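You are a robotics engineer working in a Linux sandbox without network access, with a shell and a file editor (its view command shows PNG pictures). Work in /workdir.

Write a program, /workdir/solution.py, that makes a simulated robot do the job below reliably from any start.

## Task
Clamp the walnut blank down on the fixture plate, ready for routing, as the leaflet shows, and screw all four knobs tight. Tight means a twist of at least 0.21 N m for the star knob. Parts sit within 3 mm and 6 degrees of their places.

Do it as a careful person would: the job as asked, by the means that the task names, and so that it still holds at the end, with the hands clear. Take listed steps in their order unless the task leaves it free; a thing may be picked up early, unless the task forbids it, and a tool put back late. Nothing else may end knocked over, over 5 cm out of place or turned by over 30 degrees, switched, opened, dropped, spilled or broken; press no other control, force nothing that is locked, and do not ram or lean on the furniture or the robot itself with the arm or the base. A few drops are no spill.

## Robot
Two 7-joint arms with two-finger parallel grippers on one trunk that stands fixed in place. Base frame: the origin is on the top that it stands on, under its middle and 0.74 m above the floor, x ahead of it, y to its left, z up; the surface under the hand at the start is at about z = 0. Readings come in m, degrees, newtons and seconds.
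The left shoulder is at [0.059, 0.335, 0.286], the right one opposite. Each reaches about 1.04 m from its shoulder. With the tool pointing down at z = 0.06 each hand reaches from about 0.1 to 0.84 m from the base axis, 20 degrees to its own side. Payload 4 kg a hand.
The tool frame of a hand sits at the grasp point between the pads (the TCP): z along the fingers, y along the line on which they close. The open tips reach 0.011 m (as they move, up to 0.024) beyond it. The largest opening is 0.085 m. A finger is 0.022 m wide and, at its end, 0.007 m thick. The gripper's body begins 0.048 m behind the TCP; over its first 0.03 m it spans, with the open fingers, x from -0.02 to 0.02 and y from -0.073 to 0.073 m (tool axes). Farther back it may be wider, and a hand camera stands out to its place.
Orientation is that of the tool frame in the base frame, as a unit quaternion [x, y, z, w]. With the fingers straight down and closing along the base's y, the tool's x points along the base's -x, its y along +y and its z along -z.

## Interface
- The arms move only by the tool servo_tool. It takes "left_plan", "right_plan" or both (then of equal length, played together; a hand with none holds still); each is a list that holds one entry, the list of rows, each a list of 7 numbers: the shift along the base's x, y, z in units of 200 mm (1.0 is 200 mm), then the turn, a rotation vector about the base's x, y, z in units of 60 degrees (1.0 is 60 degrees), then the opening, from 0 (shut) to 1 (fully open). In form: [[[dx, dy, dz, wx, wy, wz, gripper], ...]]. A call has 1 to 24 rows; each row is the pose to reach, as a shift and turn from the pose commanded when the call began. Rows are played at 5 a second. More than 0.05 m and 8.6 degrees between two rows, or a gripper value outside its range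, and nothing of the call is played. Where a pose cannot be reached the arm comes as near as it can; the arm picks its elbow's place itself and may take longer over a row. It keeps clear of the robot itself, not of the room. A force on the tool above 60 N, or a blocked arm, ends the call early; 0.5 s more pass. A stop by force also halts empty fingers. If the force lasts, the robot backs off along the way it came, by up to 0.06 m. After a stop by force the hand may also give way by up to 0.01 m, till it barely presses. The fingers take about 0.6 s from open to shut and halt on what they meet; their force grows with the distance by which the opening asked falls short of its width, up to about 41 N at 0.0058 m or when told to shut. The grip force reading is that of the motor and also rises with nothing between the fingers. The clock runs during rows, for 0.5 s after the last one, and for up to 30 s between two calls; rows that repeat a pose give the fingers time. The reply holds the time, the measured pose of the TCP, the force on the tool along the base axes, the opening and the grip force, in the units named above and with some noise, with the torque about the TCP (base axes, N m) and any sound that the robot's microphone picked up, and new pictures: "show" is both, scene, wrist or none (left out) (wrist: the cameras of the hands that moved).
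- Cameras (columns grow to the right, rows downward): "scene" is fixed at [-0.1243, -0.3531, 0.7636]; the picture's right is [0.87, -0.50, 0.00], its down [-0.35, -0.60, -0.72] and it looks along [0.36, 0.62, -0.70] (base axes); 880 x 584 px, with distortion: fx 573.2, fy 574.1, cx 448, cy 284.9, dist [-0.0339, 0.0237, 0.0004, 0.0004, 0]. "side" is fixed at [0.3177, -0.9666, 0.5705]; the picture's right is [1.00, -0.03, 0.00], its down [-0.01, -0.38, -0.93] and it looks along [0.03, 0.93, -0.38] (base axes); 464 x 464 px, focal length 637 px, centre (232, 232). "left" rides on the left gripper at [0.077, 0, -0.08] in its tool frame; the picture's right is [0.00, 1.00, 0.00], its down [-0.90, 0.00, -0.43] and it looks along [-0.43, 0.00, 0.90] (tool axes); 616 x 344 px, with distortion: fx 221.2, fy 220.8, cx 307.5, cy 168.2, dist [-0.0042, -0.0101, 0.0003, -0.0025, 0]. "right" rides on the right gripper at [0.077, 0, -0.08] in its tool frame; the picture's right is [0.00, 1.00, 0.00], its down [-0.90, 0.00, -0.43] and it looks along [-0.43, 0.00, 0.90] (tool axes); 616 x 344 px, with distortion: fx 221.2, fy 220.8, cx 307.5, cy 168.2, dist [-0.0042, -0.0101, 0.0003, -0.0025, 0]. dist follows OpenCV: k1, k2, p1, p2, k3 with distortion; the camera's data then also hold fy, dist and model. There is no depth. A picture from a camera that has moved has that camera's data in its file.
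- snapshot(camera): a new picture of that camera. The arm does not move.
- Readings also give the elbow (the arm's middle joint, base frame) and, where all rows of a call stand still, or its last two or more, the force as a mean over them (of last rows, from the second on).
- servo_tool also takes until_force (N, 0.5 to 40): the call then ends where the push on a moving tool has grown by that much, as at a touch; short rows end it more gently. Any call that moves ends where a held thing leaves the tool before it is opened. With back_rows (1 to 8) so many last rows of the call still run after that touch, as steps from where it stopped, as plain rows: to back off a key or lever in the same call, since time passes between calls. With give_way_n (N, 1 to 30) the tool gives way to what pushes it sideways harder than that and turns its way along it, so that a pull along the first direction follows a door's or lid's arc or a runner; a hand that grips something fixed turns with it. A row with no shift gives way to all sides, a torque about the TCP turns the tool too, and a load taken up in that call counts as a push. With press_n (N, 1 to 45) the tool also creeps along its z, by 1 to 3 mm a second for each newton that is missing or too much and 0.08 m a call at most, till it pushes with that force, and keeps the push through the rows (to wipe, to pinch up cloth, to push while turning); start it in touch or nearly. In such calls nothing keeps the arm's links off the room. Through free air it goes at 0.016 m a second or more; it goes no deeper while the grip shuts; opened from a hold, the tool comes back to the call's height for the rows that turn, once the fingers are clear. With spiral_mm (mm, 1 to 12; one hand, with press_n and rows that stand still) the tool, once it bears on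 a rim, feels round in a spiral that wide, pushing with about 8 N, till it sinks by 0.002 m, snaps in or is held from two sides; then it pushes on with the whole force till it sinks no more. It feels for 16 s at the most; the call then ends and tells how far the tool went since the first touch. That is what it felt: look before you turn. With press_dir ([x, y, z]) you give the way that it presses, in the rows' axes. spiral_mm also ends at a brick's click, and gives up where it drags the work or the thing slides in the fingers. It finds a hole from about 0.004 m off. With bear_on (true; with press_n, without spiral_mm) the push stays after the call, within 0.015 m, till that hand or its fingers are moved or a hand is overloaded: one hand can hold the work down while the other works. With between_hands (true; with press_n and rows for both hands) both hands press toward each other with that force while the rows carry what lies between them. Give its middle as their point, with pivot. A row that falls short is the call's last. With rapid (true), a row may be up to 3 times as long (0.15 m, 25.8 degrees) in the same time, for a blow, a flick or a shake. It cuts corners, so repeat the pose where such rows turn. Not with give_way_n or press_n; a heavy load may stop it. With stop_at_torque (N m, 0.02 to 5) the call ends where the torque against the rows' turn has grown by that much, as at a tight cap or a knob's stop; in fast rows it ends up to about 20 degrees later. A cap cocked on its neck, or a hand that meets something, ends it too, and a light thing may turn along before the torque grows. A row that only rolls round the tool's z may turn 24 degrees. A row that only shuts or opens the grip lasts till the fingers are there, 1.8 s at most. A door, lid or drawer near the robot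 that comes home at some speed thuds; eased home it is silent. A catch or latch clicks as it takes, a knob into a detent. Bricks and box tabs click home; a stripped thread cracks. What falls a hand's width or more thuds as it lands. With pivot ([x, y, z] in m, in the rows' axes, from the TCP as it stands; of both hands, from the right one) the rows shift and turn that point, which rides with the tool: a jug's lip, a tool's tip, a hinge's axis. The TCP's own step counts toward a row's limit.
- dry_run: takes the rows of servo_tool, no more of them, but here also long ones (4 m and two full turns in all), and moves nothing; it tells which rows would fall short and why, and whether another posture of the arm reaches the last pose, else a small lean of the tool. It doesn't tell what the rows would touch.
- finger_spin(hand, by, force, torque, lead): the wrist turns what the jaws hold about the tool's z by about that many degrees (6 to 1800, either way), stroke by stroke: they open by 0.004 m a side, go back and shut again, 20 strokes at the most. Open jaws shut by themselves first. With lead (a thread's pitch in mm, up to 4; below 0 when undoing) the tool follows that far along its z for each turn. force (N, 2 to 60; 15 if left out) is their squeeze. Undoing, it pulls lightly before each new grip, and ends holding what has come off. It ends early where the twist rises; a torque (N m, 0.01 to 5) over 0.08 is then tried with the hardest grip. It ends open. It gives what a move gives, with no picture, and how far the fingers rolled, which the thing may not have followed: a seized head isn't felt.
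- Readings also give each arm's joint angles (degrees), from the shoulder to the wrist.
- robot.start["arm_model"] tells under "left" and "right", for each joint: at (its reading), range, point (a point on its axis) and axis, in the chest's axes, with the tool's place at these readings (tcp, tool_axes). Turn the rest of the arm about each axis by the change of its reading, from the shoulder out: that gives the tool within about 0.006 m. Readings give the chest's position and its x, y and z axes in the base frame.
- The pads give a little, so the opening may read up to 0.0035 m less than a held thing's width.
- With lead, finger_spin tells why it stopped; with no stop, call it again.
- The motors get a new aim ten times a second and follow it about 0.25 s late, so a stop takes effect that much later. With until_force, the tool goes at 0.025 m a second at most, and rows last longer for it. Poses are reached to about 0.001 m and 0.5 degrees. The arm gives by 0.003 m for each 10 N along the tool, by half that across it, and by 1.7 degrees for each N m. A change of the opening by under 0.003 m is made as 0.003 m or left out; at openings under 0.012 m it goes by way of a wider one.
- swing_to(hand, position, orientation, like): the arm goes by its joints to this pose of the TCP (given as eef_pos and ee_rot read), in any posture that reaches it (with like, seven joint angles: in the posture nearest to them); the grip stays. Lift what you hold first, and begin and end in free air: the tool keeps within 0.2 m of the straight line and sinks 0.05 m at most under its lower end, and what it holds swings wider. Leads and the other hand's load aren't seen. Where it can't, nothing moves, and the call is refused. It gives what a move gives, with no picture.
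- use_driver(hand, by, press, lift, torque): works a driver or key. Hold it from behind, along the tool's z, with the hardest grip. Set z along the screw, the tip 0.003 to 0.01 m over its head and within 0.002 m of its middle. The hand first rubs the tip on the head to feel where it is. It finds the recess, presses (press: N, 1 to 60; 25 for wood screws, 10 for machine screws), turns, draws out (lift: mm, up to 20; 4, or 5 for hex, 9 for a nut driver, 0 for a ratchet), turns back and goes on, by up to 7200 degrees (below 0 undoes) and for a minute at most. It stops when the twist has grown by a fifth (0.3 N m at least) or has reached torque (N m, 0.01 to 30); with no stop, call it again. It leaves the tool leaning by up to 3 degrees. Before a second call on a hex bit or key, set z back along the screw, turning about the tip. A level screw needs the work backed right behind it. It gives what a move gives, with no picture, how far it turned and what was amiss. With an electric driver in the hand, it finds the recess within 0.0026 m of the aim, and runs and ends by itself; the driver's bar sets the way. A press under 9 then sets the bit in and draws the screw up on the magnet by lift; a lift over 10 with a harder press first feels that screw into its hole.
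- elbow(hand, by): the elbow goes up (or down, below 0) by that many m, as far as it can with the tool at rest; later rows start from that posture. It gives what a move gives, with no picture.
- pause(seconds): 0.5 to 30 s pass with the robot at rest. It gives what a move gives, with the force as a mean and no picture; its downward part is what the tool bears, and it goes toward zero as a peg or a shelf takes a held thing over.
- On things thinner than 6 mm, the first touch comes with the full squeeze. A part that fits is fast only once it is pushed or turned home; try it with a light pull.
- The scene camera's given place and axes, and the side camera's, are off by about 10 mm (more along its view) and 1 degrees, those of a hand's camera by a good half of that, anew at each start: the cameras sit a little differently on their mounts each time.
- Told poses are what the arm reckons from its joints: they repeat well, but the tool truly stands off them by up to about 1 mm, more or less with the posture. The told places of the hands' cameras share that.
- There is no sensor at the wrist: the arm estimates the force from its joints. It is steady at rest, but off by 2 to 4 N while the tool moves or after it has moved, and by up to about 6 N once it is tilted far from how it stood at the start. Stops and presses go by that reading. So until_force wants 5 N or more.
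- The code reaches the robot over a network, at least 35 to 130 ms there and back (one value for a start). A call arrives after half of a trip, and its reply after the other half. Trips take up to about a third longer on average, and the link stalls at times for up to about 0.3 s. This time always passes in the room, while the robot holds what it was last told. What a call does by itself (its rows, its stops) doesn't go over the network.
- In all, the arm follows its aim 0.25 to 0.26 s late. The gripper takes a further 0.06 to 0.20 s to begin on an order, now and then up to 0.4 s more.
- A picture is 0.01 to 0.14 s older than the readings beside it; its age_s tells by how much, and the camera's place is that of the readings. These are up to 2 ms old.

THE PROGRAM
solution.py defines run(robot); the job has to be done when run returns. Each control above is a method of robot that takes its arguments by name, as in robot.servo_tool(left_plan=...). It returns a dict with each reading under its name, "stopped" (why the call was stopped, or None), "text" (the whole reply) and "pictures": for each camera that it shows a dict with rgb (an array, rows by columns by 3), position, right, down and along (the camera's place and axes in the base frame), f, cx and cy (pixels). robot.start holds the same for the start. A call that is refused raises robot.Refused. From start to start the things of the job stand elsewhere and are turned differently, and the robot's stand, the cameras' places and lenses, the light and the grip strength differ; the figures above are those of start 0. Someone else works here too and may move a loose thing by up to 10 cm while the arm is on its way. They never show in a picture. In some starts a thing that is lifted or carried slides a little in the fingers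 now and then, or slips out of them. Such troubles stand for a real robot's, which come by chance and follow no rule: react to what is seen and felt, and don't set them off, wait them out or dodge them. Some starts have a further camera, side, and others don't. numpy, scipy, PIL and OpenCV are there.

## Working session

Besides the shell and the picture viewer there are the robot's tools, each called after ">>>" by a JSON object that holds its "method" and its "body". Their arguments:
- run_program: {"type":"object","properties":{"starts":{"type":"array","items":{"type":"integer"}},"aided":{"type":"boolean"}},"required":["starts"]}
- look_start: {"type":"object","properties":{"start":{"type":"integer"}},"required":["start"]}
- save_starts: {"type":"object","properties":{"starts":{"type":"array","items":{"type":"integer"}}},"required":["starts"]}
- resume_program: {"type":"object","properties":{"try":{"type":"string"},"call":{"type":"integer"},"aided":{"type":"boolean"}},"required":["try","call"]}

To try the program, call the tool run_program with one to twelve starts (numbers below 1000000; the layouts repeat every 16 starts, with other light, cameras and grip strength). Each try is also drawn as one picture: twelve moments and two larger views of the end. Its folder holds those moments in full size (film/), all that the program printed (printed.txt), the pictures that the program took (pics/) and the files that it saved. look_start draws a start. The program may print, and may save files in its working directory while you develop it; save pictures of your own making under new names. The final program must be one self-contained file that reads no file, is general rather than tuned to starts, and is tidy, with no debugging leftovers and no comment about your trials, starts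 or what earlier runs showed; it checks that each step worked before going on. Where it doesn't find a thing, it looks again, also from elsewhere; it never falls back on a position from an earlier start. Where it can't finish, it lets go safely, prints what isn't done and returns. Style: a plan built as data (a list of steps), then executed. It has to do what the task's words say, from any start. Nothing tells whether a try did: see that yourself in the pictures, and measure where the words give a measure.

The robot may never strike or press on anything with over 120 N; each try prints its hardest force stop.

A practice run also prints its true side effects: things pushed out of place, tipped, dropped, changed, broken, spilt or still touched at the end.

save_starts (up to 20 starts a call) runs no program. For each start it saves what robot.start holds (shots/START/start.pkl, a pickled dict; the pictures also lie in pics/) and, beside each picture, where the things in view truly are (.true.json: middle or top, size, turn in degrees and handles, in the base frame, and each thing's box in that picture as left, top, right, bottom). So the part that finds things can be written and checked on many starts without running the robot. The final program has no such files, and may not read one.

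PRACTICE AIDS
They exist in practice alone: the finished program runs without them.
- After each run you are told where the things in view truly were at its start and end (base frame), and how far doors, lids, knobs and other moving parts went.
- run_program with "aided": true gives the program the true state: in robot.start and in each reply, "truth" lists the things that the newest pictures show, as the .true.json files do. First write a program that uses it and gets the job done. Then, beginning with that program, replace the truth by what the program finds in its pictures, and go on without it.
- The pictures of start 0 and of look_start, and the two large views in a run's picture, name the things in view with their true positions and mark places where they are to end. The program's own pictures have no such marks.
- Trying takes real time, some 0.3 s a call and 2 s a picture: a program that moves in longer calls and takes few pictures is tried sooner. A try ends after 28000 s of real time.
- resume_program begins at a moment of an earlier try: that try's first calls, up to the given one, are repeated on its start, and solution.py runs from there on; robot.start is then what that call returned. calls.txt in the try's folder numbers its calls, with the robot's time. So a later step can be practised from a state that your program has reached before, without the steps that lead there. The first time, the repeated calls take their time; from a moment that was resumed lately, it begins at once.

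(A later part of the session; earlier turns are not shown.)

```bash
cd /workdir && cat src/h_planner.py | grep -v "# DEV"
```

```text
# ---------------------------------------------------------------- planning

HOVER = 0.065


def arm_spheres(chain, joints):
    """Centres and radii of spheres that cover an arm and its hand, for rows of joint angles."""
    links, shares = chain.links(joints), np.linspace(0, 1, 7)[1:, None]
    centres = [links[:, None, k] + shares * (links[:, None, k + 1] - links[:, None, k]) for k in range(4)]
    return np.concatenate(centres, 1), np.r_[np.full(11, ARM_RADIUS), ELBOW_RADIUS, np.full(11, ARM_RADIUS), 0.115]


@dataclass
class Hold:
    """One way for a hand to hold a part where it rests or is to rest."""
    hand: str
    grasp: Grasp
    symmetry: np.ndarray
    opening: float

    def tool(self, part):
        return part @ self.symmetry @ self.grasp.tool

    def closing(self, part):
        """Where the fingers close: on a strap's ends they meet its heel first, lest one ride up its nose."""
        play = self.opening - self.grasp.width
        return self.tool(part) @ pose((0, 0.2 * play * self.grasp.nose, 0.8 * MM * abs(self.grasp.nose)))


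@dataclass
class Move:
    thing: Thing
    take: Hold
    leave: Hold
    goal: object        # a Slot, or a pose on the bench
    cost: float


@dataclass
class Slide:
    """The shut fingertips bear on a part at tool, and draw it along by shift."""
    thing: Thing
    hand: str
    tool: np.ndarray
    shift: np.ndarray
    cost: float


class Planner:
    """Chooses grasps, vantage points and paths that the arms can reach without touching anything."""

    def __init__(self, arms, bench, cameras):
        self.arms, self.bench, self.cameras = arms, bench, cameras
        self.parks, self.avoided = {}, []

    def avoid(self, hand, tool, penalty=8):
        """Make tool poses like this one dearer from now on."""
        self.avoided.append((hand, tool, penalty))

    def other_arm(self, hand):
        """Centres and radii of spheres that cover the mast and the other arm."""
        other = HANDS[hand == "left"]
        chain = self.arms.chains[other]
        joints = chain.solve(self.parks[other])[0] if other in self.parks else self.arms.joints(other)
        centres, radii = arm_spheres(chain, joints)
        return np.vstack([np.linspace(*MAST[:2], 12), centres[0]]), np.r_[np.full(12, MAST[2] + 0.01), radii]

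    def joint_cost(self, hand, joints, room, space):
        """A cost for rows of joint angles that grows near their limits, the walls, the mast and the other arm."""
        centres, radii = arm_spheres(self.arms.chains[hand], joints)
        others, other_radii = self.other_arm(hand)
        apart = cdist(centres.reshape(-1, 3), others).reshape(len(joints), len(radii), -1)
        apart -= other_radii + radii[:, None]
        apart = np.minimum(apart[:, :-1].min((1, 2)), apart[:, -1, -12:].min(1))
        to_walls = (space.to_walls(centres) - radii)[:, :18].min(1)
        cost = 4 * ramp(room, 20 * DEG, 0) + 5 * ramp(apart, 0.05, 0.0) + 0.3 * np.abs(joints[:, 6])
        return np.where((room > 2 * DEG) & (apart > 0) & (to_walls > 0.005), cost, np.inf)

    def posture_cost(self, hand, tools, space):
        """Joint angles for the tool poses with the elbow upright, and their cost."""
        solved = [self.arms.chains[hand].solve(some) for some in np.array_split(tools, 1 + len(tools) // 800)]
        costs = [self.joint_cost(hand, joints, room, space) for joints, room in solved]
        return np.vstack([joints for joints, _ in solved]), np.concatenate(costs)

    def reach_cost(self, hand, tools, space):
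        """What it costs the arm to come down to each of the tool poses."""
        above = tools + pose(UP * HOVER) - np.eye(4)
        cost = np.maximum(*(self.posture_cost(hand, some, space)[1] for some in (tools, above)))
        for side, tool, penalty in self.avoided:
            near = np.linalg.norm(tools[:, :2, 3] - tool[:2, 3], axis=1) < 0.015
            cost += penalty * (side == hand) * near * (np.sum(tools[:, :3, :3] * tool[:3, :3], (1, 2)) > 2.9)
        return cost + 5 * np.arccos(np.clip(-tools[:, 2, 2], -1, 1))

    def hold_costs(self, hand, kind, poses, space, symmetries=None, grasps=None):
        """For each pose of the part and each grasp: the least cost, and a function that gives that Hold."""
        symmetries, grasps = symmetries or SYMMETRIES[kind], grasps or grasps_of(kind)
        tools = np.array(poses)[:, None, None] @ np.array(symmetries) @ np.array([g.tool for g in grasps])[:, None]
        costs, openings = np.full(tools.shape[:3], np.inf), np.zeros(tools.shape[:3])
        lean = np.arccos(np.clip(-tools[..., 2, 2], -1, 1))
        widths = np.broadcast_to(np.array([g.width for g in grasps])[:, None], costs.shape)
        lowest = tools[..., 2, 3] + tip_reach(widths) * tools[..., 2, 2] - 0.011 * np.abs(tools[..., 2, 0])
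        askew = np.abs(tools[..., 2, 1])
        for width in np.unique(widths):
            chosen = np.flatnonzero((widths == width) & (lean < 54 * DEG) & (lowest > 1.2 * MM) & (askew < 0.5))
            if not len(chosen):
                continue
            some = tools.reshape(-1, 4, 4)[chosen]
            cost = self.reach_cost(hand, some, space)
            chosen, some, cost = (a[np.isfinite(cost)] for a in (chosen, some, cost))
            for play, extra in ((5, 0), (2.5, 2)) if len(chosen) else ():
                opening = min(width + 2 * play * MM, OPEN)
                total = cost + extra + space.cost(some, hand_points(round(width / MM), round(opening / MM)))
                better = total < costs.flat[chosen]
                costs.flat[chosen[better]], openings.flat[chosen[better]] = total[better], opening

        def hold(p, g):
            s = np.argmin(costs[p, g])
            return Hold(hand, grasps[g], symmetries[s], openings[p, g, s])

        return costs.min(2) + [g.cost / 2 for g in grasps], hold

    def next_move(self, kind, active):
        """The best next move for a part of that kind: to a free slot, else to a better place, else None."""
        bench, grasps = self.bench, grasps_of(kind)
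        free = [slot for slot in bench.slots if slot.kind == kind and slot.thing is None]
        in_the_way = [thing for thing in bench.loose(kind) if bench.over_plate(thing)][:1]
        space, seats, takes, moves = bench.space(*in_the_way), {}, {}, []
        for hand in HANDS:
            poses = [bench.plates[hand] @ slot.pose for slot in free]
            costs, hold = self.hold_costs(hand, kind, poses, space, turns(24) if kind == "knob" else None)
            seats[hand] = np.where([grasp.seating for grasp in grasps], costs, np.inf), hold
        for thing in in_the_way or bench.loose(kind):
            around = bench.space(thing)
            for hand in HANDS:
                costs, hold = self.hold_costs(hand, kind, [thing.pose], around)
                takes[thing, hand] = costs + 2 * (hand != active), hold
                total = takes[thing, hand][0] + seats[hand][0] + (np.inf if thing.leaning else 0)
                s, g = np.unravel_index(np.argmin(total), total.shape)
                moves.append(Move(thing, hold(0, g), seats[hand][1](s, g), free[s], total[s, g]))
        for spots, too_dear in ((1, 33), (3, 90)):
            if min(move.cost for move in moves) > too_dear:
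                moves += self.detours(kind, takes, seats, space, spots)
        if min(move.cost for move in moves) > 33:
            for thing in {move.thing for move in moves}:
                easiest = min(takes[thing, hand][0].min() for hand in HANDS)
                if easiest > 27:
                    moves += [way for way in self.slides(thing) + self.clearances(thing) if way.cost < easiest]
        best = min(moves, key=lambda move: move.cost)
        return best if np.isfinite(best.cost) else None

    def detours(self, kind, takes, seats, space, spots):
        """Moves that set a part down on a free spot, from where a few more bring it to a slot."""
        poses, moves = self.free_poses(kind, space, spots), []
        if not poses:
            return []
        stops = {hand: self.hold_costs(hand, kind, poses, space) for hand in HANDS}
        onward = np.min([(stops[hand][0] + seats[hand][0].min(0)).min(1) for hand in HANDS], 0)
        for _ in range(2):
            further = [(stops[hand][0] + (stops[hand][0] + onward[:, None]).min(0)).min(1) for hand in HANDS]
            onward = np.minimum(onward, np.min(further, 0) + 12)
        for (thing, hand), (costs, hold) in takes.items():
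            total = costs + stops[hand][0] + onward[:, None] + 12
            p, g = np.unravel_index(np.argmin(total), total.shape)
            moves.append(Move(thing, hold(0, g), stops[hand][1](p, g), poses[p], total[p, g]))
        return moves

    def ease(self, kind, poses, space):
        """For each pose of a part, the cost of the easiest hold."""
        return np.min([self.hold_costs(hand, kind, poses, space)[0].min(1) for hand in HANDS], 0)

    def clearances(self, thing):
        """Moves that take away a loose neighbour which keeps the fingers from the part."""
        bench, moves = self.bench, []
        for other in bench.loose():
            apart = np.linalg.norm(other.middle - thing.middle) - other.shape.radius - thing.shape.radius
            if other is thing or apart > 0.04:
                continue
            onward = self.ease(thing.kind, [thing.pose], bench.space(thing, other))[0]
            for hand in HANDS if onward < 40 else ():
                costs, hold = self.hold_costs(hand, other.kind, [other.pose], bench.space(other))
                with contextlib.suppress(Trouble):
                    take = hold(0, np.argmin(costs))
                    moves.append(Move(other, take, *self.resting_place(other, take), costs.min() + onward + 15))
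        return moves

    def slides(self, thing):
        """Ways to draw a part that the fingers can hardly get round to where they can."""
        space, found = self.bench.space(thing), []
        shifts = np.array([length * yaw[:3, 0] for yaw in turns(12) for length in (0.025, 0.05)])
        points = carry(thing.pose, thing.shape.middle + 0.9 * (thing.shape.points[::3] - thing.shape.middle))
        swept = [space.overlaps(np.array([pose(shift) for shift in share * shifts]), points)[0]
                 for share in (0.3, 0.65, 1)]
        onward = self.ease(thing.kind, [shifted(thing.pose, shift) for shift in shifts], space)
        onward += 40 * np.linalg.norm(shifts, axis=1) + np.where(np.max(swept, 0)[:, [0, 5]].max(1) > 0, np.inf, 0)
        spans = [solid.crossing(thing.middle, UP) for solid in thing.solids()]
        top = thing.middle + UP * max(leave for enter, leave in spans if enter < leave)
        tools = np.array([pose(top, pointing_down(yaw, tilt)) @ pose((0.011 * np.sign(tilt), 0, -tip_reach(0)))
                          for yaw in np.arange(0, 360, 15) * DEG for tilt in np.arange(-45, 46, 15) * DEG])
        for hand, k in itertools.product(HANDS, np.argsort(onward)[:5]):
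            costs = np.max([self.reach_cost(hand, some, space) + space.cost(some, hand_points(0))
                            for some in (tools + pose(share * shifts[k]) - np.eye(4) for share in (0, 0.5, 1))], 0)
            found.append(Slide(thing, hand, tools[np.argmin(costs)], shifts[k], costs.min() + onward[k] + 15))
        return found

    def resting_place(self, thing, hold):
        """A hold and a free pose on the bench for a part that is held like that."""
        kind, space = thing.kind, self.bench.space(thing)
        poses = self.free_poses(kind, space)
        if poses:
            costs, hold_at = self.hold_costs(hold.hand, kind, poses, space, grasps=[hold.grasp])
            if np.isfinite(costs.min()):
                return hold_at(np.argmin(costs), 0), poses[np.argmin(costs)]
        raise Trouble(f"there is no free place for the {kind}")

    def free_poses(self, kind, space, count=1):
        """Ways for a part to rest on the roomiest spots of bench within easy reach of either hand or of both."""
        grid, radius = space.GRID, SHAPES[kind].radius
        points = grid.points(0)
        empty = (space.tops.max(2) < 0) & (points[..., 0] > 0.03) & (space.to_walls(points) > 0.08)
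        room = cv2.distanceTransform(empty.astype(np.uint8), cv2.DIST_L2, 3) * grid.pitch
        ease = [ramp(np.abs(np.linalg.norm((points - chain.shoulder)[..., :2], axis=2) - 0.46), 0.24, 0.12)
                for chain in self.arms.chains.values()]
        near = ramp(np.linalg.norm(points - self.bench.plate[:3, 3], axis=2), 1.5, 0.2)
        spots = []
        for reach in (np.minimum(*ease), *ease):
            value = np.minimum(room, radius + 0.04) * reach * near * (room > radius - 0.005)
            for cell in peaks(value.astype(np.float32), 0.12 / grid.pitch, 0.0, count):
                if all(np.linalg.norm(grid.place(cell) - spot) > 0.05 for spot in spots):
                    spots.append(grid.place(cell))
        rests, yaws = RESTS[kind] + TOPPLING.get(kind, []), turns(8) if kind == "strap" else turns(12)[:6]
        return [flat_pose(*spot) @ yaw @ rest for spot in spots for rest in rests for yaw in yaws]

    def choose_parks(self):
        """For each hand the pose farthest out to its own side that is clear."""
        space, self.parks, parks = self.bench.space(), {}, {}
        for hand, side in zip(HANDS, (1, -1)):
            foot = self.arms.chains[hand].shoulder[:2]
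            tools = np.array([pose((*foot + 0.28 * np.array([np.cos(bearing), np.sin(bearing)]), 0.33),
                                   pointing_down(bearing + np.pi)) for bearing in side * np.arange(0, 71, 10) * DEG])
            clear = space.overlaps(tools, hand_points(85))[2] > 0.03
            parks[hand] = tools[np.flatnonzero(clear).max(initial=0)]
        self.parks = parks

    def vantage(self, hand, spot, distance, earlier=(), slant=0.0):
        """A tool pose unlike the earlier ones, whose camera sees the spot at about that slant; and its cost."""
        space, mount, tools, costs = self.bench.space(), self.cameras[hand], [], []
        for yaw, tilt, aside in itertools.product(range(0, 360, 15), (0, 12, 25, 40, 55), (0, -0.4, 0.4)):
            axes = pointing_down(yaw * DEG, tilt * DEG)
            sight = axes @ mount[:3, :3] @ unit(np.array([aside, -0.12, 1]))
            tools.append(pose(spot - distance * sight - axes @ mount[:3, 3], axes))
            alike = sum(np.exp(4 * (np.sum(axes * tool[:3, :3]) - 3) / 2) for tool in earlier)
            askew = (1 + 3 * slant) * (np.arccos(-sight[2]) - slant) ** 2
            costs.append(7 * askew + abs(aside) + 0.02 * tilt + 14 * alike)
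        tools = np.array(tools)
        joints, posture = self.posture_cost(hand, tools, space)
        costs = costs + posture + 0.8 * np.abs(joints - self.arms.joints(hand)).max(1)
        costs += 3 * space.cost(tools, np.vstack([hand_points(85), hand_points(85) + UP * 0.03]))
        return tools[np.argmin(costs)], costs.min()

    def moving_points(self, hand, load):
        """Points on the hand and its load, in the tool's frame."""
        gap = self.arms.gap(hand)
        points = hand_points(*sorted({round(gap / MM), round(max(self.arms.opening[hand], gap) / MM)}))
        return np.vstack([points, load.points()]) if load else points

    def stood_off(self, tool):
        """The pose a little farther from the nearest of the walls and of the robot's columns."""
        nearest = [MAST[0]] + [chain.shoulder for chain in self.arms.chains.values()]
        nearest += [(self.bench.walls[0], tool[1, 3], 0), (tool[0, 3], self.bench.walls[1], 0)]
        away = min(((tool[:3, 3] - point) * [1, 1, 0] for point in nearest), key=np.linalg.norm)
        return shifted(tool, 0.08 * unit(away))

    def rise_to_swing(self, hand, load=None):
        """How far the tool must rise before the arm can swing its elbow upright, or None where there is no room."""
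        tools = self.arms.chains[hand].forward(np.linspace(self.arms.joints(hand), self.arms.upright(hand), 40))[0]
        depths, lows, walls = self.bench.space(load and load.thing).overlaps(tools, self.moving_points(hand, load), 0.1)
        rise = max(depths[:, [3, 6]].max(), -lows.min()) + 0.055
        return max(rise, 0.0) if rise < 0.15 and walls.min() > 0.01 else None

    def halt_to_swing(self, hand, path):
        """After how many poses of the path the elbow must be swung upright before its drift does harm, or None."""
        chain, space, tools = self.arms.chains[hand], self.bench.space(), np.array(path[::-4][::-1])
        joints, (upright, planned) = chain.follow(self.arms.joints(hand), tools), self.posture_cost(hand, tools, space)
        drift = np.abs(joints - upright)[:, :3].max(1)
        drifted = self.joint_cost(hand, joints, chain.room(joints), space)
        harm = np.isinf(drifted) & np.isfinite(planned) & (drift > 12 * DEG)
        return 4 * np.argmax(drift > 0.6 * drift[np.argmax(harm)]) if harm.any() else None

    def sweeps(self, hand, goal):
        """Several ways for the joints to take the tool to the goal, each as a row of tool poses."""
        chain, start = self.arms.chains[hand], self.arms.tool(hand)
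        first, last, out, back = chain.solve([start, goal, self.stood_off(start), self.stood_off(goal)])[0]
        for joints, like in ((first, self.arms.joints(hand)), (out, first), (back, last)):
            joints[6] = like[6] + wrap(joints[6] - like[6])
        middles = [[]] + [[drawn_in + joints * [1, 0, 0, 0, 0, 0, 1] for joints in (first, last)]
                          for drawn_in in np.radians([[0, 10, 0, 105, 0, 65, 0], [0, -3, 0, 118, 0, 65, 0]])]
        for opening, middle, ending in itertools.product(([first], [first, out]), middles, ([last], [back, last])):
            way = opening + middle + ending
            legs = [np.linspace(a, b, 2 + int(np.abs(b - a).max() / (1.5 * DEG))) for a, b in zip(way, way[1:])]
            tools = chain.forward(np.vstack(legs))[0]
            tools[:, 2, 3] = np.linspace(start[2, 3], goal[2, 3], len(tools))
            tools[0], tools[-1] = start, goal
            yield tools

    def arched(self, hand, tools, points, space):
        """The cost and the poses of that way when it is raised over everything, by the widest margin that will do."""
        depths, lows, _ = space.overlaps(tools, points)
        heights = tools[:, 2, 3]
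        along = np.r_[0, np.cumsum(np.linalg.norm(np.diff(tools[:, :2, 3], axis=0), axis=1))]
        close = np.abs(along - along[:, None]) < 0.04
        for layers, penalty in (([4, 6], 0), ([2, 5], 3), ([1], 10)):
            needed = heights + np.maximum(np.maximum(depths[:, layers].max(1), 0.018 - lows) + 0.022, 0)
            if needed.max() > 0.45:
                continue
            needed = np.maximum(heights, np.where(close & (needed > heights), needed, 0).max(1))
            path = tools.copy()
            path[:, 2, 3] = np.minimum(np.maximum.accumulate(needed), np.maximum.accumulate(needed[::-1])[::-1])
            walls = space.overlaps(path, points)[2]
            posture = self.posture_cost(hand, path[2:-2:2], space)[1] if len(path) > 4 else np.zeros(1)
            posture = posture[np.argmax(np.isfinite(posture[:8])):]     # an awkward start has to be left somehow
            cost = (penalty + posture.max() + 8 * ramp(walls.min(), min(0.03, walls[0], walls[-1]) - MM, -MM)
                    + 10 * path[:, 2, 3].max() + 0.02 * len(path))
            if walls.min() > min(0.003, walls[0] - MM) and cost < np.inf:
                return cost, list(path)
        return np.inf, []

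    def route(self, hand, goal, load=None):
        """A path to the goal that goes up, over everything on the way, and down again.

        It comes in two parts, of which the second, mostly empty, runs close to the clutter.
        """
        space, points = self.bench.space(load and load.thing), self.moving_points(hand, load)
        ways = [self.arched(hand, tools, points, space) for tools in self.sweeps(hand, goal)]
        _, path = min(ways, key=lambda way: way[0])
        if not path:
            self.avoid(hand, goal, 20)
            raise Trouble(f"the {hand} arm has no clear way")
        path = spaced([self.arms.tool(hand)] + path + [goal], 0.004, 1.5 * DEG)
        free = 1 + np.flatnonzero(space.overlaps(np.array(path), points)[0][:, 5] < 0).max(initial=0)
        return path[:free], path[free:]
```

```bash
cd /workdir && md5sum solution.py && cp solution.py v/final1.py && cp -r src v/src_bak5 && grep -n "votes" solution.py | head -8
```

```text
ec7358d1618fbc8108a0e7a41a3f16d4  solution.py
1042:        self.votes = np.zeros((len(self.LEVELS),) + self.grid.shape + (2,), np.float32)
1052:        for votes, height in zip(self.votes, self.LEVELS):
1054:            votes += sample(verdict, pixels, cv2.INTER_NEAREST) * inside[..., None]
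1057:        filled = (self.votes[..., 0] == 0) & (self.votes[..., 1] >= 2)
```

>>> {"method": "run_program", "body": {"starts": [204,205,202,203,206]}}

```text
start 204: the program ran to its end; ended at 1357 s after 298 calls; force stops 0; side effects: none; picture: runs/029_start204/film.png
truly, at the start (base frame, m): locating pin middle [0.21, 0.186, 0.029], turned -90.0 degrees; locating pin middle [0.21, 0.134, 0.029], turned -90.0 degrees; walnut blank middle [0.313, 0.104, 0.01], turned 100.0 degrees; heel block middle [0.158, -0.061, 0.017], turned -134.0 degrees; strap clamp middle [0.143, -0.46, 0.006], turned -21.0 degrees; heel block middle [0.099, 0.204, 0.017], turned -70.0 degrees; strap clamp middle [0.428, -0.377, 0.006], turned -137.0 degrees; heel block middle [0.17, 0.018, 0.017], turned -113.0 degrees; strap clamp middle [0.292, -0.431, 0.006], turned 106.0 degrees; heel block middle [0.399, 0.127, 0.017], turned 116.0 degrees; strap clamp middle [0.458, -0.228, 0.006], turned 3.0 degrees; star knob middle [0.072, -0.099, 0.014], turned 101.0 degrees; star knob middle [0.055, -0.177, 0.014], turned 64.0 degrees; star knob middle [0.265, -0.327, 0.014], turned -70.0 degrees; star knob middle [0.54, -0.414, 0.014], turned 175.0 degrees; fixture leaflet middle [0.584, -0.13, 0.133], turned -90.0 degrees
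truly, at the end (base frame, m): locating pin middle [0.32, -0.214, 0.035], turned -126.0 degrees; locating pin middle [0.32, -0.046, 0.035], turned -103.0 degrees; walnut blank middle [0.32, -0.129, 0.034], turned 90.0 degrees; heel block middle [0.4, -0.175, 0.033], turned -90.0 degrees; strap clamp middle [0.267, -0.175, 0.049], turned 90.0 degrees; heel block middle [0.24, -0.085, 0.033], turned 90.0 degrees; strap clamp middle [0.374, -0.175, 0.049], turned -90.0 degrees; heel block middle [0.24, -0.175, 0.033], turned 90.0 degrees; strap clamp middle [0.266, -0.085, 0.049], turned 90.0 degrees; heel block middle [0.4, -0.085, 0.033], turned 90.0 degrees; strap clamp middle [0.374, -0.085, 0.049], turned -90.0 degrees; star knob middle [0.368, -0.085, 0.068], turned -159.0 degrees; star knob middle [0.272, -0.085, 0.068], turned -156.0 degrees; star knob middle [0.368, -0.175, 0.068], turned 24.0 degrees; star knob middle [0.272, -0.175, 0.068], turned 43.0 degrees; pale stave middle [0.213, -0.695, 0.067], turned -180.0 degrees
Trying again: the part slipped out of the fingers.
The blank is clamped and all four knobs are tight.

start 205: the program ran to its end; ended at 1279 s after 287 calls; force stops 0; side effects: none; picture: runs/029_start205/film.png
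truly, at the start (base frame, m): locating pin middle [0.26, 0.536, 0.029], turned -90.0 degrees; locating pin middle [0.26, 0.484, 0.029], turned -90.0 degrees; walnut blank middle [0.399, 0.469, 0.01], turned -62.0 degrees; heel block middle [0.582, 0.425, 0.017], turned 127.0 degrees; strap clamp middle [0.412, 0.019, 0.006], turned 58.0 degrees; heel block middle [0.179, 0.234, 0.017], turned 145.0 degrees; strap clamp middle [0.179, -0.119, 0.006], turned -104.0 degrees; heel block middle [0.491, 0.632, 0.017], turned -85.0 degrees; strap clamp middle [0.139, 0.153, 0.006], turned -166.0 degrees; heel block middle [0.15, 0.602, 0.017], turned 150.0 degrees; strap clamp middle [0.239, 0.013, 0.006], turned -34.0 degrees; star knob middle [0.219, 0.099, 0.014], turned -164.0 degrees; star knob middle [0.329, -0.06, 0.014], turned 63.0 degrees; star knob middle [0.327, 0.038, 0.014], turned -110.0 degrees; star knob middle [0.468, -0.064, 0.014], turned 10.0 degrees; fixture leaflet middle [0.626, 0.142, 0.133], turned -90.0 degrees
truly, at the end (base frame, m): locating pin middle [0.37, 0.304, 0.035], turned -133.0 degrees; locating pin middle [0.37, 0.136, 0.035], turned -157.0 degrees; walnut blank middle [0.37, 0.219, 0.034], turned -90.0 degrees; heel block middle [0.45, 0.265, 0.033], turned -90.0 degrees; strap clamp middle [0.317, 0.265, 0.049], turned 90.0 degrees; heel block middle [0.29, 0.175, 0.033], turned 90.0 degrees; strap clamp middle [0.424, 0.175, 0.049], turned -90.0 degrees; heel block middle [0.45, 0.175, 0.033], turned -90.0 degrees; strap clamp middle [0.316, 0.175, 0.049], turned 90.0 degrees; heel block middle [0.29, 0.265, 0.033], turned 90.0 degrees; strap clamp middle [0.424, 0.265, 0.049], turned -90.0 degrees; star knob middle [0.418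, 0.175, 0.068], turned -90.0 degrees; star knob middle [0.418, 0.265, 0.068], turned 114.0 degrees; star knob middle [0.322, 0.175, 0.068], turned -44.0 degrees; star knob middle [0.322, 0.265, 0.068], turned 22.0 degrees; pale stave middle [0.263, -0.345, 0.067], turned -180.0 degrees
Trying again: the part slipped out of the fingers.
The blank is clamped and all four knobs are tight.

start 202: the program ran to its end; ended at 1448 s after 349 calls; force stops 0; side effects: none; picture: runs/029_start202/film.png
truly, at the start (base frame, m): locating pin middle [0.21, 0.186, 0.029], turned -90.0 degrees; locating pin middle [0.21, 0.134, 0.029], turned -90.0 degrees; walnut blank middle [0.36, 0.056, 0.01], turned -7.0 degrees; heel block middle [0.129, 0.265, 0.017], turned -4.0 degrees; strap clamp middle [0.287, -0.326, 0.006], turned -17.0 degrees; heel block middle [0.507, 0.229, 0.017], turned -131.0 degrees; strap clamp middle [0.251, -0.481, 0.006], turned 118.0 degrees; heel block middle [0.416, 0.237, 0.017], turned 55.0 degrees; strap clamp middle [0.369, -0.497, 0.006], turned -89.0 degrees; heel block middle [0.261, 0.157, 0.017], turned 170.0 degrees; strap clamp middle [0.444, -0.063, 0.006], turned -11.0 degrees; star knob middle [0.347, -0.414, 0.014], turned 113.0 degrees; star knob middle [0.144, -0.141, 0.014], turned 168.0 degrees; star knob middle [0.229, -0.396, 0.014], turned -167.0 degrees; star knob middle [0.445, -0.192, 0.014], turned -104.0 degrees; fixture leaflet middle [0.584, -0.13, 0.133], turned -90.0 degrees
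truly, at the end (base frame, m): locating pin middle [0.32, -0.214, 0.035], turned -177.0 degrees; locating pin middle [0.32, -0.046, 0.035], turned -112.0 degrees; walnut blank middle [0.32, -0.13, 0.034], turned -90.0 degrees; heel block middle [0.24, -0.175, 0.033], turned -90.0 degrees; strap clamp middle [0.266, -0.085, 0.049], turned 90.0 degrees; heel block middle [0.4, -0.085, 0.033], turned -90.0 degrees; strap clamp middle [0.374, -0.085, 0.049], turned -90.0 degrees; heel block middle [0.4, -0.174, 0.033], turned 90.0 degrees; strap clamp middle [0.374, -0.175, 0.049], turned -90.0 degrees; heel block middle [0.24, -0.085, 0.033], turned 90.0 degrees; strap clamp middle [0.266, -0.175, 0.049], turned 90.0 degrees; star knob middle [0.272, -0.175, 0.068], turned 139.0 degrees; star knob middle [0.368, -0.175, 0.068], turned -102.0 degrees; star knob middle [0.368, -0.085, 0.068], turned -37.0 degrees; star knob middle [0.272, -0.085, 0.068], turned 79.0 degrees; pale stave middle [0.213, -0.695, 0.067], turned -180.0 degrees
Trying again: the part slipped out of the fingers.
The blank is clamped and all four knobs are tight.

start 203: the program ran to its end; ended at 1483 s after 337 calls; force stops 0; side effects: none; picture: runs/029_start203/film.png
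truly, at the start (base frame, m): locating pin middle [0.21, 0.286, 0.029], turned -90.0 degrees; locating pin middle [0.21, 0.234, 0.029], turned -90.0 degrees; walnut blank middle [0.321, 0.155, 0.01], turned 7.0 degrees; heel block middle [0.209, 0.335, 0.017], turned -17.0 degrees; strap clamp middle [0.086, 0.084, 0.006], turned 33.0 degrees; heel block middle [0.334, 0.245, 0.017], turned -7.0 degrees; strap clamp middle [0.267, -0.238, 0.006], turned -167.0 degrees; heel block middle [0.092, 0.206, 0.017], turned 18.0 degrees; strap clamp middle [0.096, -0.228, 0.006], turned -104.0 degrees; heel block middle [0.304, 0.383, 0.017], turned -99.0 degrees; strap clamp middle [0.389, -0.347, 0.006], turned 133.0 degrees; star knob middle [0.162, -0.15, 0.014], turned -33.0 degrees; star knob middle [0.223, -0.333, 0.014], turned 150.0 degrees; star knob middle [0.144, -0.39, 0.014], turned 94.0 degrees; star knob middle [0.645, -0.253, 0.014], turned 159.0 degrees; fixture leaflet middle [0.547, 0.032, 0.133], turned -89.0 degrees
truly, at the end (base frame, m): locating pin middle [0.32, -0.114, 0.035], turned -112.0 degrees; locating pin middle [0.32, 0.054, 0.035], turned -112.0 degrees; walnut blank middle [0.32, -0.029, 0.034], turned 90.0 degrees; heel block middle [0.4, -0.075, 0.033], turned 90.0 degrees; strap clamp middle [0.374, -0.075, 0.049], turned -90.0 degrees; heel block middle [0.4, 0.015, 0.033], turned 90.0 degrees; strap clamp middle [0.374, 0.015, 0.049], turned -91.0 degrees; heel block middle [0.24, -0.075, 0.033], turned -91.0 degrees; strap clamp middle [0.266, 0.015, 0.049], turned 90.0 degrees; heel block middle [0.24, 0.015, 0.033], turned -91.0 degrees; strap clamp middle [0.266, -0.075, 0.049], turned 90.0 degrees; star knob middle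 [0.272, -0.075, 0.068], turned 76.0 degrees; star knob middle [0.368, 0.015, 0.068], turned -152.0 degrees; star knob middle [0.272, 0.015, 0.068], turned -37.0 degrees; star knob middle [0.368, -0.075, 0.068], turned 65.0 degrees; pale stave middle [0.213, -0.595, 0.067], turned -180.0 degrees
The blank is clamped and all four knobs are tight.

start 206: the program ran to its end; ended at 1468 s after 344 calls; force stops 0; side effects: none; picture: runs/029_start206/film.png
truly, at the start (base frame, m): locating pin middle [0.26, 0.736, 0.029], turned -90.0 degrees; locating pin middle [0.26, 0.684, 0.029], turned -90.0 degrees; walnut blank middle [0.395, 0.604, 0.01], turned 180.0 degrees; heel block middle [0.064, 0.655, 0.017], turned -97.0 degrees; strap clamp middle [0.083, 0.15, 0.006], turned 51.0 degrees; heel block middle [0.317, 0.726, 0.017], turned 105.0 degrees; strap clamp middle [0.118, 0.24, 0.006], turned 50.0 degrees; heel block middle [0.218, 0.594, 0.017], turned -89.0 degrees; strap clamp middle [0.172, 0.386, 0.006], turned -158.0 degrees; heel block middle [0.344, 0.804, 0.017], turned -103.0 degrees; strap clamp middle [0.544, 0.178, 0.006], turned -111.0 degrees; star knob middle [0.323, 0.263, 0.014], turned -100.0 degrees; star knob middle [0.359, 0.208, 0.014], turned 147.0 degrees; star knob middle [0.374, 0.115, 0.014], turned 4.0 degrees; star knob middle [0.461, 0.192, 0.014], turned -16.0 degrees; steel liner middle [0.45, -0.028, 0.064], turned -90.0 degrees
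truly, at the end (base frame, m): locating pin middle [0.37, 0.504, 0.035], turned -135.0 degrees; locating pin middle [0.37, 0.336, 0.035], turned -59.0 degrees; walnut blank middle [0.37, 0.421, 0.034], turned -90.0 degrees; heel block middle [0.29, 0.375, 0.033], turned 90.0 degrees; strap clamp middle [0.316, 0.375, 0.049], turned 90.0 degrees; heel block middle [0.449, 0.465, 0.033], turned 90.0 degrees; strap clamp middle [0.316, 0.465, 0.049], turned 90.0 degrees; heel block middle [0.289, 0.465, 0.033], turned -90.0 degrees; strap clamp middle [0.424, 0.375, 0.049], turned -90.0 degrees; heel block middle [0.45, 0.375, 0.033], turned -90.0 degrees; strap clamp middle [0.424, 0.465, 0.049], turned -90.0 degrees; star knob middle [0.322, 0.375, 0.068], turned -81.0 degrees; star knob middle [0.322, 0.465, 0.068], turned -124.0 degrees; star knob middle [0.418, 0.375, 0.068], turned 102.0 degrees; star knob middle [0.418, 0.465, 0.068], turned 86.0 degrees; long divider middle [-0.125, 0.72, 0.052], turned 90.0 degrees
Trying again: the part slipped out of the fingers.
Trying again: the pin is no longer where it was.
Trying again: the part slipped out of the fingers.
The blank is clamped and all four knobs are tight.
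```

```bash
cd /workdir && grep -n "finger_spin" runs/029_start204/calls.txt | tail -5 | cut -c1-400; wc -l runs/029_start204/calls.txt; ls runs/029_start204 runs/029_start204/film; cat runs/029_start204/printed.txt
```

```text
271:271 1118.0 s finger_spin
287:287 1226.6 s finger_spin
288:288 1299.4 s finger_spin
289:289 1324.7 s finger_spin
290:290 1336.4 s finger_spin
298 runs/029_start204/calls.txt
runs/029_start204:
calls.txt
film
film.png
pics
printed.txt
solution.py

runs/029_start204/film:
00_0s.png
01_42s.png
02_70s.png
03_112s.png
04_191s.png
05_239s.png
06_336s.png
07_421s.png
08_640s.png
09_1022s.png
10_1139s.png
11_1357s.png
Trying again: the part slipped out of the fingers.
The blank is clamped and all four knobs are tight.
```

View /workdir/runs/029_start206/film.png

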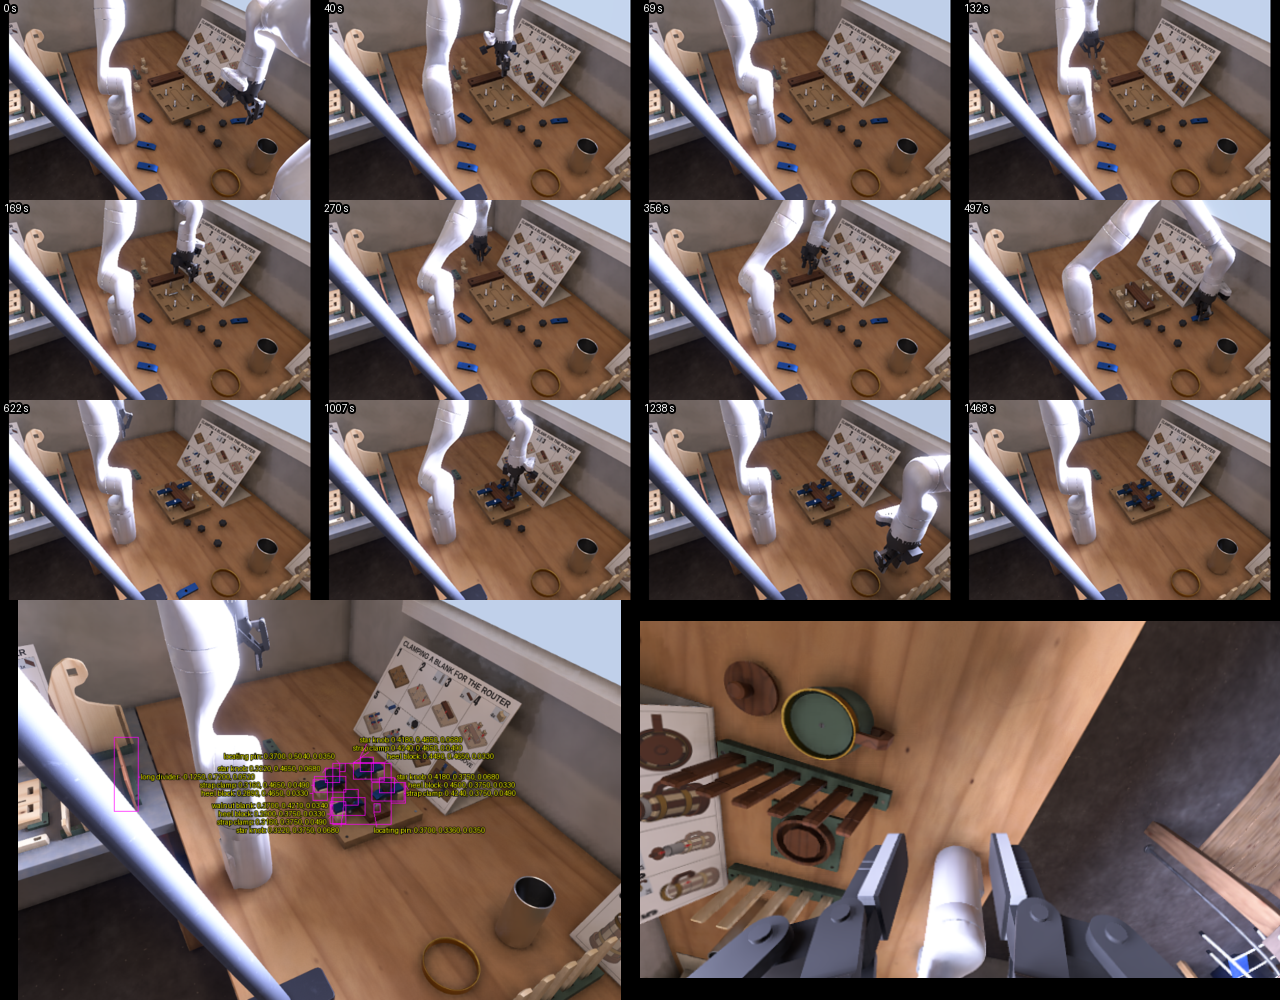

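>>> {"method": "run_program", "body": {"starts": [207,208,210,211,212]}}

```text
start 207: the program ran to its end; ended at 1389 s after 307 calls; force stops 0; side effects: none; picture: runs/030_start207/film.png
truly, at the start (base frame, m): locating pin middle [0.21, 0.186, 0.029], turned -90.0 degrees; locating pin middle [0.21, 0.134, 0.029], turned -90.0 degrees; walnut blank middle [0.416, 0.267, 0.01], turned 113.0 degrees; heel block middle [0.266, 0.269, 0.017], turned -117.0 degrees; strap clamp middle [0.208, -0.344, 0.006], turned 44.0 degrees; heel block middle [0.156, -0.141, 0.017], turned 101.0 degrees; strap clamp middle [0.506, -0.399, 0.006], turned 9.0 degrees; heel block middle [0.288, 0.156, 0.017], turned -103.0 degrees; strap clamp middle [0.158, -0.209, 0.006], turned -58.0 degrees; heel block middle [0.115, 0.227, 0.017], turned 94.0 degrees; strap clamp middle [0.362, -0.408, 0.006], turned 163.0 degrees; star knob middle [0.405, -0.276, 0.014], turned -68.0 degrees; star knob middle [0.335, -0.324, 0.014], turned -175.0 degrees; star knob middle [0.42, -0.504, 0.014], turned 107.0 degrees; star knob middle [0.109, -0.419, 0.014], turned 157.0 degrees; fixture leaflet middle [0.551, -0.078, 0.133], turned -88.0 degrees
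truly, at the end (base frame, m): locating pin middle [0.32, -0.214, 0.035], turned -135.0 degrees; locating pin middle [0.32, -0.046, 0.035], turned -113.0 degrees; walnut blank middle [0.32, -0.13, 0.034], turned 90.0 degrees; heel block middle [0.24, -0.175, 0.033], turned 90.0 degrees; strap clamp middle [0.267, -0.085, 0.049], turned 90.0 degrees; heel block middle [0.24, -0.085, 0.033], turned 90.0 degrees; strap clamp middle [0.374, -0.084, 0.049], turned -90.0 degrees; heel block middle [0.4, -0.085, 0.033], turned 90.0 degrees; strap clamp middle [0.374, -0.175, 0.049], turned -90.0 degrees; heel block middle [0.4, -0.174, 0.033], turned -90.0 degrees; strap clamp middle [0.266, -0.175, 0.049], turned 90.0 degrees; star knob middle [0.272, -0.085, 0.068], turned -151.0 degrees; star knob middle [0.368, -0.175, 0.068], turned -94.0 degrees; star knob middle [0.272, -0.175, 0.068], turned 141.0 degrees; star knob middle [0.368, -0.085, 0.068], turned -70.0 degrees; pale stave middle [0.213, -0.695, 0.067], turned -180.0 degrees
The blank is clamped and all four knobs are tight.

start 208: the program ran to its end; ended at 1284 s after 279 calls; force stops 0; side effects: none; picture: runs/030_start208/film.png
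truly, at the start (base frame, m): locating pin middle [0.26, 0.536, 0.029], turned -90.0 degrees; locating pin middle [0.26, 0.484, 0.029], turned -90.0 degrees; walnut blank middle [0.153, 0.573, 0.01], turned 50.0 degrees; heel block middle [0.44, 0.562, 0.017], turned 44.0 degrees; strap clamp middle [0.525, -0.042, 0.006], turned 67.0 degrees; heel block middle [0.327, 0.402, 0.017], turned 0.0 degrees; strap clamp middle [0.402, 0.063, 0.006], turned -115.0 degrees; heel block middle [0.369, 0.53, 0.017], turned -12.0 degrees; strap clamp middle [0.439, -0.139, 0.006], turned 92.0 degrees; heel block middle [0.437, 0.477, 0.017], turned -48.0 degrees; strap clamp middle [0.175, -0.109, 0.006], turned -135.0 degrees; star knob middle [0.166, 0.27, 0.014], turned -86.0 degrees; star knob middle [0.212, -0.025, 0.014], turned 27.0 degrees; star knob middle [0.122, 0.13, 0.014], turned 35.0 degrees; star knob middle [0.352, -0.05, 0.014], turned 128.0 degrees; steel liner middle [0.45, -0.228, 0.064], turned -90.0 degrees
truly, at the end (base frame, m): locating pin middle [0.37, 0.304, 0.035], turned -136.0 degrees; locating pin middle [0.37, 0.136, 0.035], turned -157.0 degrees; walnut blank middle [0.37, 0.219, 0.034], turned -90.0 degrees; heel block middle [0.45, 0.175, 0.033], turned 90.0 degrees; strap clamp middle [0.316, 0.175, 0.049], turned 90.0 degrees; heel block middle [0.29, 0.265, 0.033], turned -90.0 degrees; strap clamp middle [0.424, 0.265, 0.049], turned -90.0 degrees; heel block middle [0.29, 0.175, 0.033], turned -89.0 degrees; strap clamp middle [0.317, 0.264, 0.049], turned 90.0 degrees; heel block middle [0.45, 0.265, 0.033], turned -90.0 degrees; strap clamp middle [0.424, 0.175, 0.049], turned -90.0 degrees; star knob middle [0.322, 0.265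, 0.068], turned 24.0 degrees; star knob middle [0.418, 0.265, 0.068], turned 121.0 degrees; star knob middle [0.322, 0.175, 0.068], turned 87.0 degrees; star knob middle [0.418, 0.175, 0.068], turned -133.0 degrees; pale stave middle [0.263, -0.345, 0.067], turned -180.0 degrees
The blank is clamped and all four knobs are tight.

start 210: the program ran to its end; ended at 1650 s after 360 calls; force stops 0; side effects: none; picture: runs/030_start210/film.png
truly, at the start (base frame, m): locating pin middle [0.21, 0.286, 0.029], turned -90.0 degrees; locating pin middle [0.21, 0.234, 0.029], turned -90.0 degrees; walnut blank middle [0.328, 0.152, 0.01], turned 2.0 degrees; heel block middle [0.434, 0.257, 0.017], turned -33.0 degrees; strap clamp middle [0.125, -0.025, 0.006], turned -29.0 degrees; heel block middle [0.542, 0.222, 0.017], turned -155.0 degrees; strap clamp middle [0.256, -0.34, 0.006], turned -85.0 degrees; heel block middle [0.178, 0.15, 0.017], turned 150.0 degrees; strap clamp middle [0.054, -0.13, 0.006], turned 171.0 degrees; heel block middle [0.031, 0.193, 0.017], turned 115.0 degrees; strap clamp middle [0.515, -0.326, 0.006], turned -8.0 degrees; star knob middle [0.166, -0.17, 0.014], turned 19.0 degrees; star knob middle [0.123, -0.232, 0.014], turned -69.0 degrees; star knob middle [0.167, -0.114, 0.014], turned 92.0 degrees; star knob middle [0.152, -0.354, 0.014], turned -35.0 degrees; fixture leaflet middle [0.574, -0.048, 0.133], turned -89.0 degrees
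truly, at the end (base frame, m): locating pin middle [0.32, -0.114, 0.035], turned -113.0 degrees; locating pin middle [0.32, 0.054, 0.035], turned -90.0 degrees; walnut blank middle [0.32, -0.03, 0.034], turned 90.0 degrees; heel block middle [0.4, -0.075, 0.033], turned -90.0 degrees; strap clamp middle [0.266, -0.075, 0.049], turned 89.0 degrees; heel block middle [0.24, -0.075, 0.033], turned 90.0 degrees; strap clamp middle [0.374, -0.076, 0.049], turned -90.0 degrees; heel block middle [0.4, 0.015, 0.033], turned 89.0 degrees; strap clamp middle [0.374, 0.015, 0.049], turned -90.0 degrees; heel block middle [0.24, 0.015, 0.033], turned -91.0 degrees; strap clamp middle [0.266, 0.015, 0.049], turned 89.0 degrees; star knob middle [0.368, 0.015, 0.068], turned 94.0 degrees; star knob middle [0.272, 0.015, 0.068], turned -51.0 degrees; star knob middle [0.272, -0.075, 0.068], turned 69.0 degrees; star knob middle [0.368, -0.075, 0.068], turned 127.0 degrees; pale stave middle [0.213, -0.595, 0.067], turned -180.0 degrees
The blank is clamped and all four knobs are tight.

start 211: the program ran to its end; ended at 1688 s after 378 calls; force stops 0; side effects: none; picture: runs/030_start211/film.png
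truly, at the start (base frame, m): locating pin middle [0.21, 0.286, 0.029], turned -90.0 degrees; locating pin middle [0.21, 0.234, 0.029], turned -90.0 degrees; walnut blank middle [0.421, 0.349, 0.01], turned 10.0 degrees; heel block middle [0.087, 0.102, 0.017], turned 28.0 degrees; strap clamp middle [0.21, -0.208, 0.006], turned 49.0 degrees; heel block middle [0.277, 0.219, 0.017], turned -172.0 degrees; strap clamp middle [0.182, -0.099, 0.006], turned 17.0 degrees; heel block middle [0.185, 0.411, 0.017], turned -60.0 degrees; strap clamp middle [0.11, -0.165, 0.006], turned -166.0 degrees; heel block middle [0.403, 0.195, 0.017], turned -132.0 degrees; strap clamp middle [0.39, -0.381, 0.006], turned 148.0 degrees; star knob middle [0.325, -0.245, 0.014], turned 3.0 degrees; star knob middle [0.108, -0.259, 0.014], turned 173.0 degrees; star knob middle [0.261, -0.294, 0.014], turned -79.0 degrees; star knob middle [0.41, -0.275, 0.014], turned -95.0 degrees; fixture leaflet middle [0.579, -0.067, 0.133], turned -90.0 degrees
truly, at the end (base frame, m): locating pin middle [0.32, -0.114, 0.035], turned -113.0 degrees; locating pin middle [0.32, 0.054, 0.035], turned -112.0 degrees; walnut blank middle [0.32, -0.031, 0.034], turned -90.0 degrees; heel block middle [0.4, -0.075, 0.033], turned -91.0 degrees; strap clamp middle [0.266, -0.076, 0.049], turned 90.0 degrees; heel block middle [0.24, 0.015, 0.033], turned 90.0 degrees; strap clamp middle [0.374, -0.075, 0.049], turned -90.0 degrees; heel block middle [0.24, -0.075, 0.033], turned -90.0 degrees; strap clamp middle [0.374, 0.015, 0.049], turned -90.0 degrees; heel block middle [0.4, 0.015, 0.033], turned -90.0 degrees; strap clamp middle [0.267, 0.016, 0.049], turned 90.0 degrees; star knob middle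 [0.368, 0.015, 0.068], turned 91.0 degrees; star knob middle [0.368, -0.075, 0.068], turned 177.0 degrees; star knob middle [0.272, 0.015, 0.068], turned -50.0 degrees; star knob middle [0.272, -0.075, 0.068], turned -41.0 degrees; pale stave middle [0.213, -0.595, 0.067], turned -180.0 degrees
Trying again: the part slipped out of the fingers.
Trying again: the part slipped out of the fingers.
The blank is clamped and all four knobs are tight.

start 212: the program ran to its end; ended at 1284 s after 281 calls; force stops 0; side effects: none; picture: runs/030_start212/film.png
truly, at the start (base frame, m): locating pin middle [0.21, 0.286, 0.029], turned -90.0 degrees; locating pin middle [0.21, 0.234, 0.029], turned -90.0 degrees; walnut blank middle [0.288, 0.163, 0.01], turned -178.0 degrees; heel block middle [0.368, 0.38, 0.017], turned -43.0 degrees; strap clamp middle [0.445, -0.283, 0.006], turned 180.0 degrees; heel block middle [0.501, 0.319, 0.017], turned -83.0 degrees; strap clamp middle [0.201, -0.334, 0.006], turned -82.0 degrees; heel block middle [0.324, 0.275, 0.017], turned -26.0 degrees; strap clamp middle [0.122, 0.008, 0.006], turned 100.0 degrees; heel block middle [0.097, 0.127, 0.017], turned -66.0 degrees; strap clamp middle [0.41, -0.384, 0.006], turned -45.0 degrees; star knob middle [0.137, -0.223, 0.014], turned 160.0 degrees; star knob middle [0.141, -0.099, 0.014], turned -36.0 degrees; star knob middle [0.326, -0.214, 0.014], turned -118.0 degrees; star knob middle [0.331, -0.312, 0.014], turned 88.0 degrees; fixture leaflet middle [0.584, -0.03, 0.133], turned -90.0 degrees
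truly, at the end (base frame, m): locating pin middle [0.32, -0.114, 0.035], turned -111.0 degrees; locating pin middle [0.32, 0.054, 0.035], turned -111.0 degrees; walnut blank middle [0.321, -0.03, 0.034], turned -90.0 degrees; heel block middle [0.24, 0.015, 0.033], turned -90.0 degrees; strap clamp middle [0.374, -0.076, 0.049], turned -89.0 degrees; heel block middle [0.24, -0.075, 0.033], turned -90.0 degrees; strap clamp middle [0.374, 0.015, 0.049], turned -90.0 degrees; heel block middle [0.4, 0.015, 0.033], turned -90.0 degrees; strap clamp middle [0.267, -0.076, 0.049], turned 90.0 degrees; heel block middle [0.4, -0.075, 0.033], turned -90.0 degrees; strap clamp middle [0.266, 0.015, 0.049], turned 90.0 degrees; star knob middle [0.368, -0.075, 0.068], turned 139.0 degrees; star knob middle [0.272, -0.075, 0.068], turned 20.0 degrees; star knob middle [0.368, 0.015, 0.068], turned -28.0 degrees; star knob middle [0.272, 0.015, 0.068], turned 132.0 degrees; pale stave middle [0.213, -0.595, 0.067], turned -180.0 degrees
Trying again: the strap was moved.
The blank is clamped and all four knobs are tight.
```

```bash
cd /workdir && python3 - <<'E'
import glob,os
from PIL import Image, ImageDraw
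ds=sorted(glob.glob('runs/029_*')+glob.glob('runs/030_*'))
W,H=420,300
M=Image.new('RGB',(W*4,H*3))
for i,d in enumerate(ds):
    ps=sorted(glob.glob(d+'/pics/*.png'))
    im=Image.open(ps[-1]).convert('RGB')
    im=im.crop((140,20,476,260)).resize((W,H),Image.LANCZOS)
    ImageDraw.Draw(im).text((4,4),os.path.basename(d)+' '+os.path.basename(ps[-1]),fill=(255,255,0))
    M.paste(im,(W*(i%4),H*(i//4)))
M.save('v/ends1.png')
E
```

```text
(no output)
```

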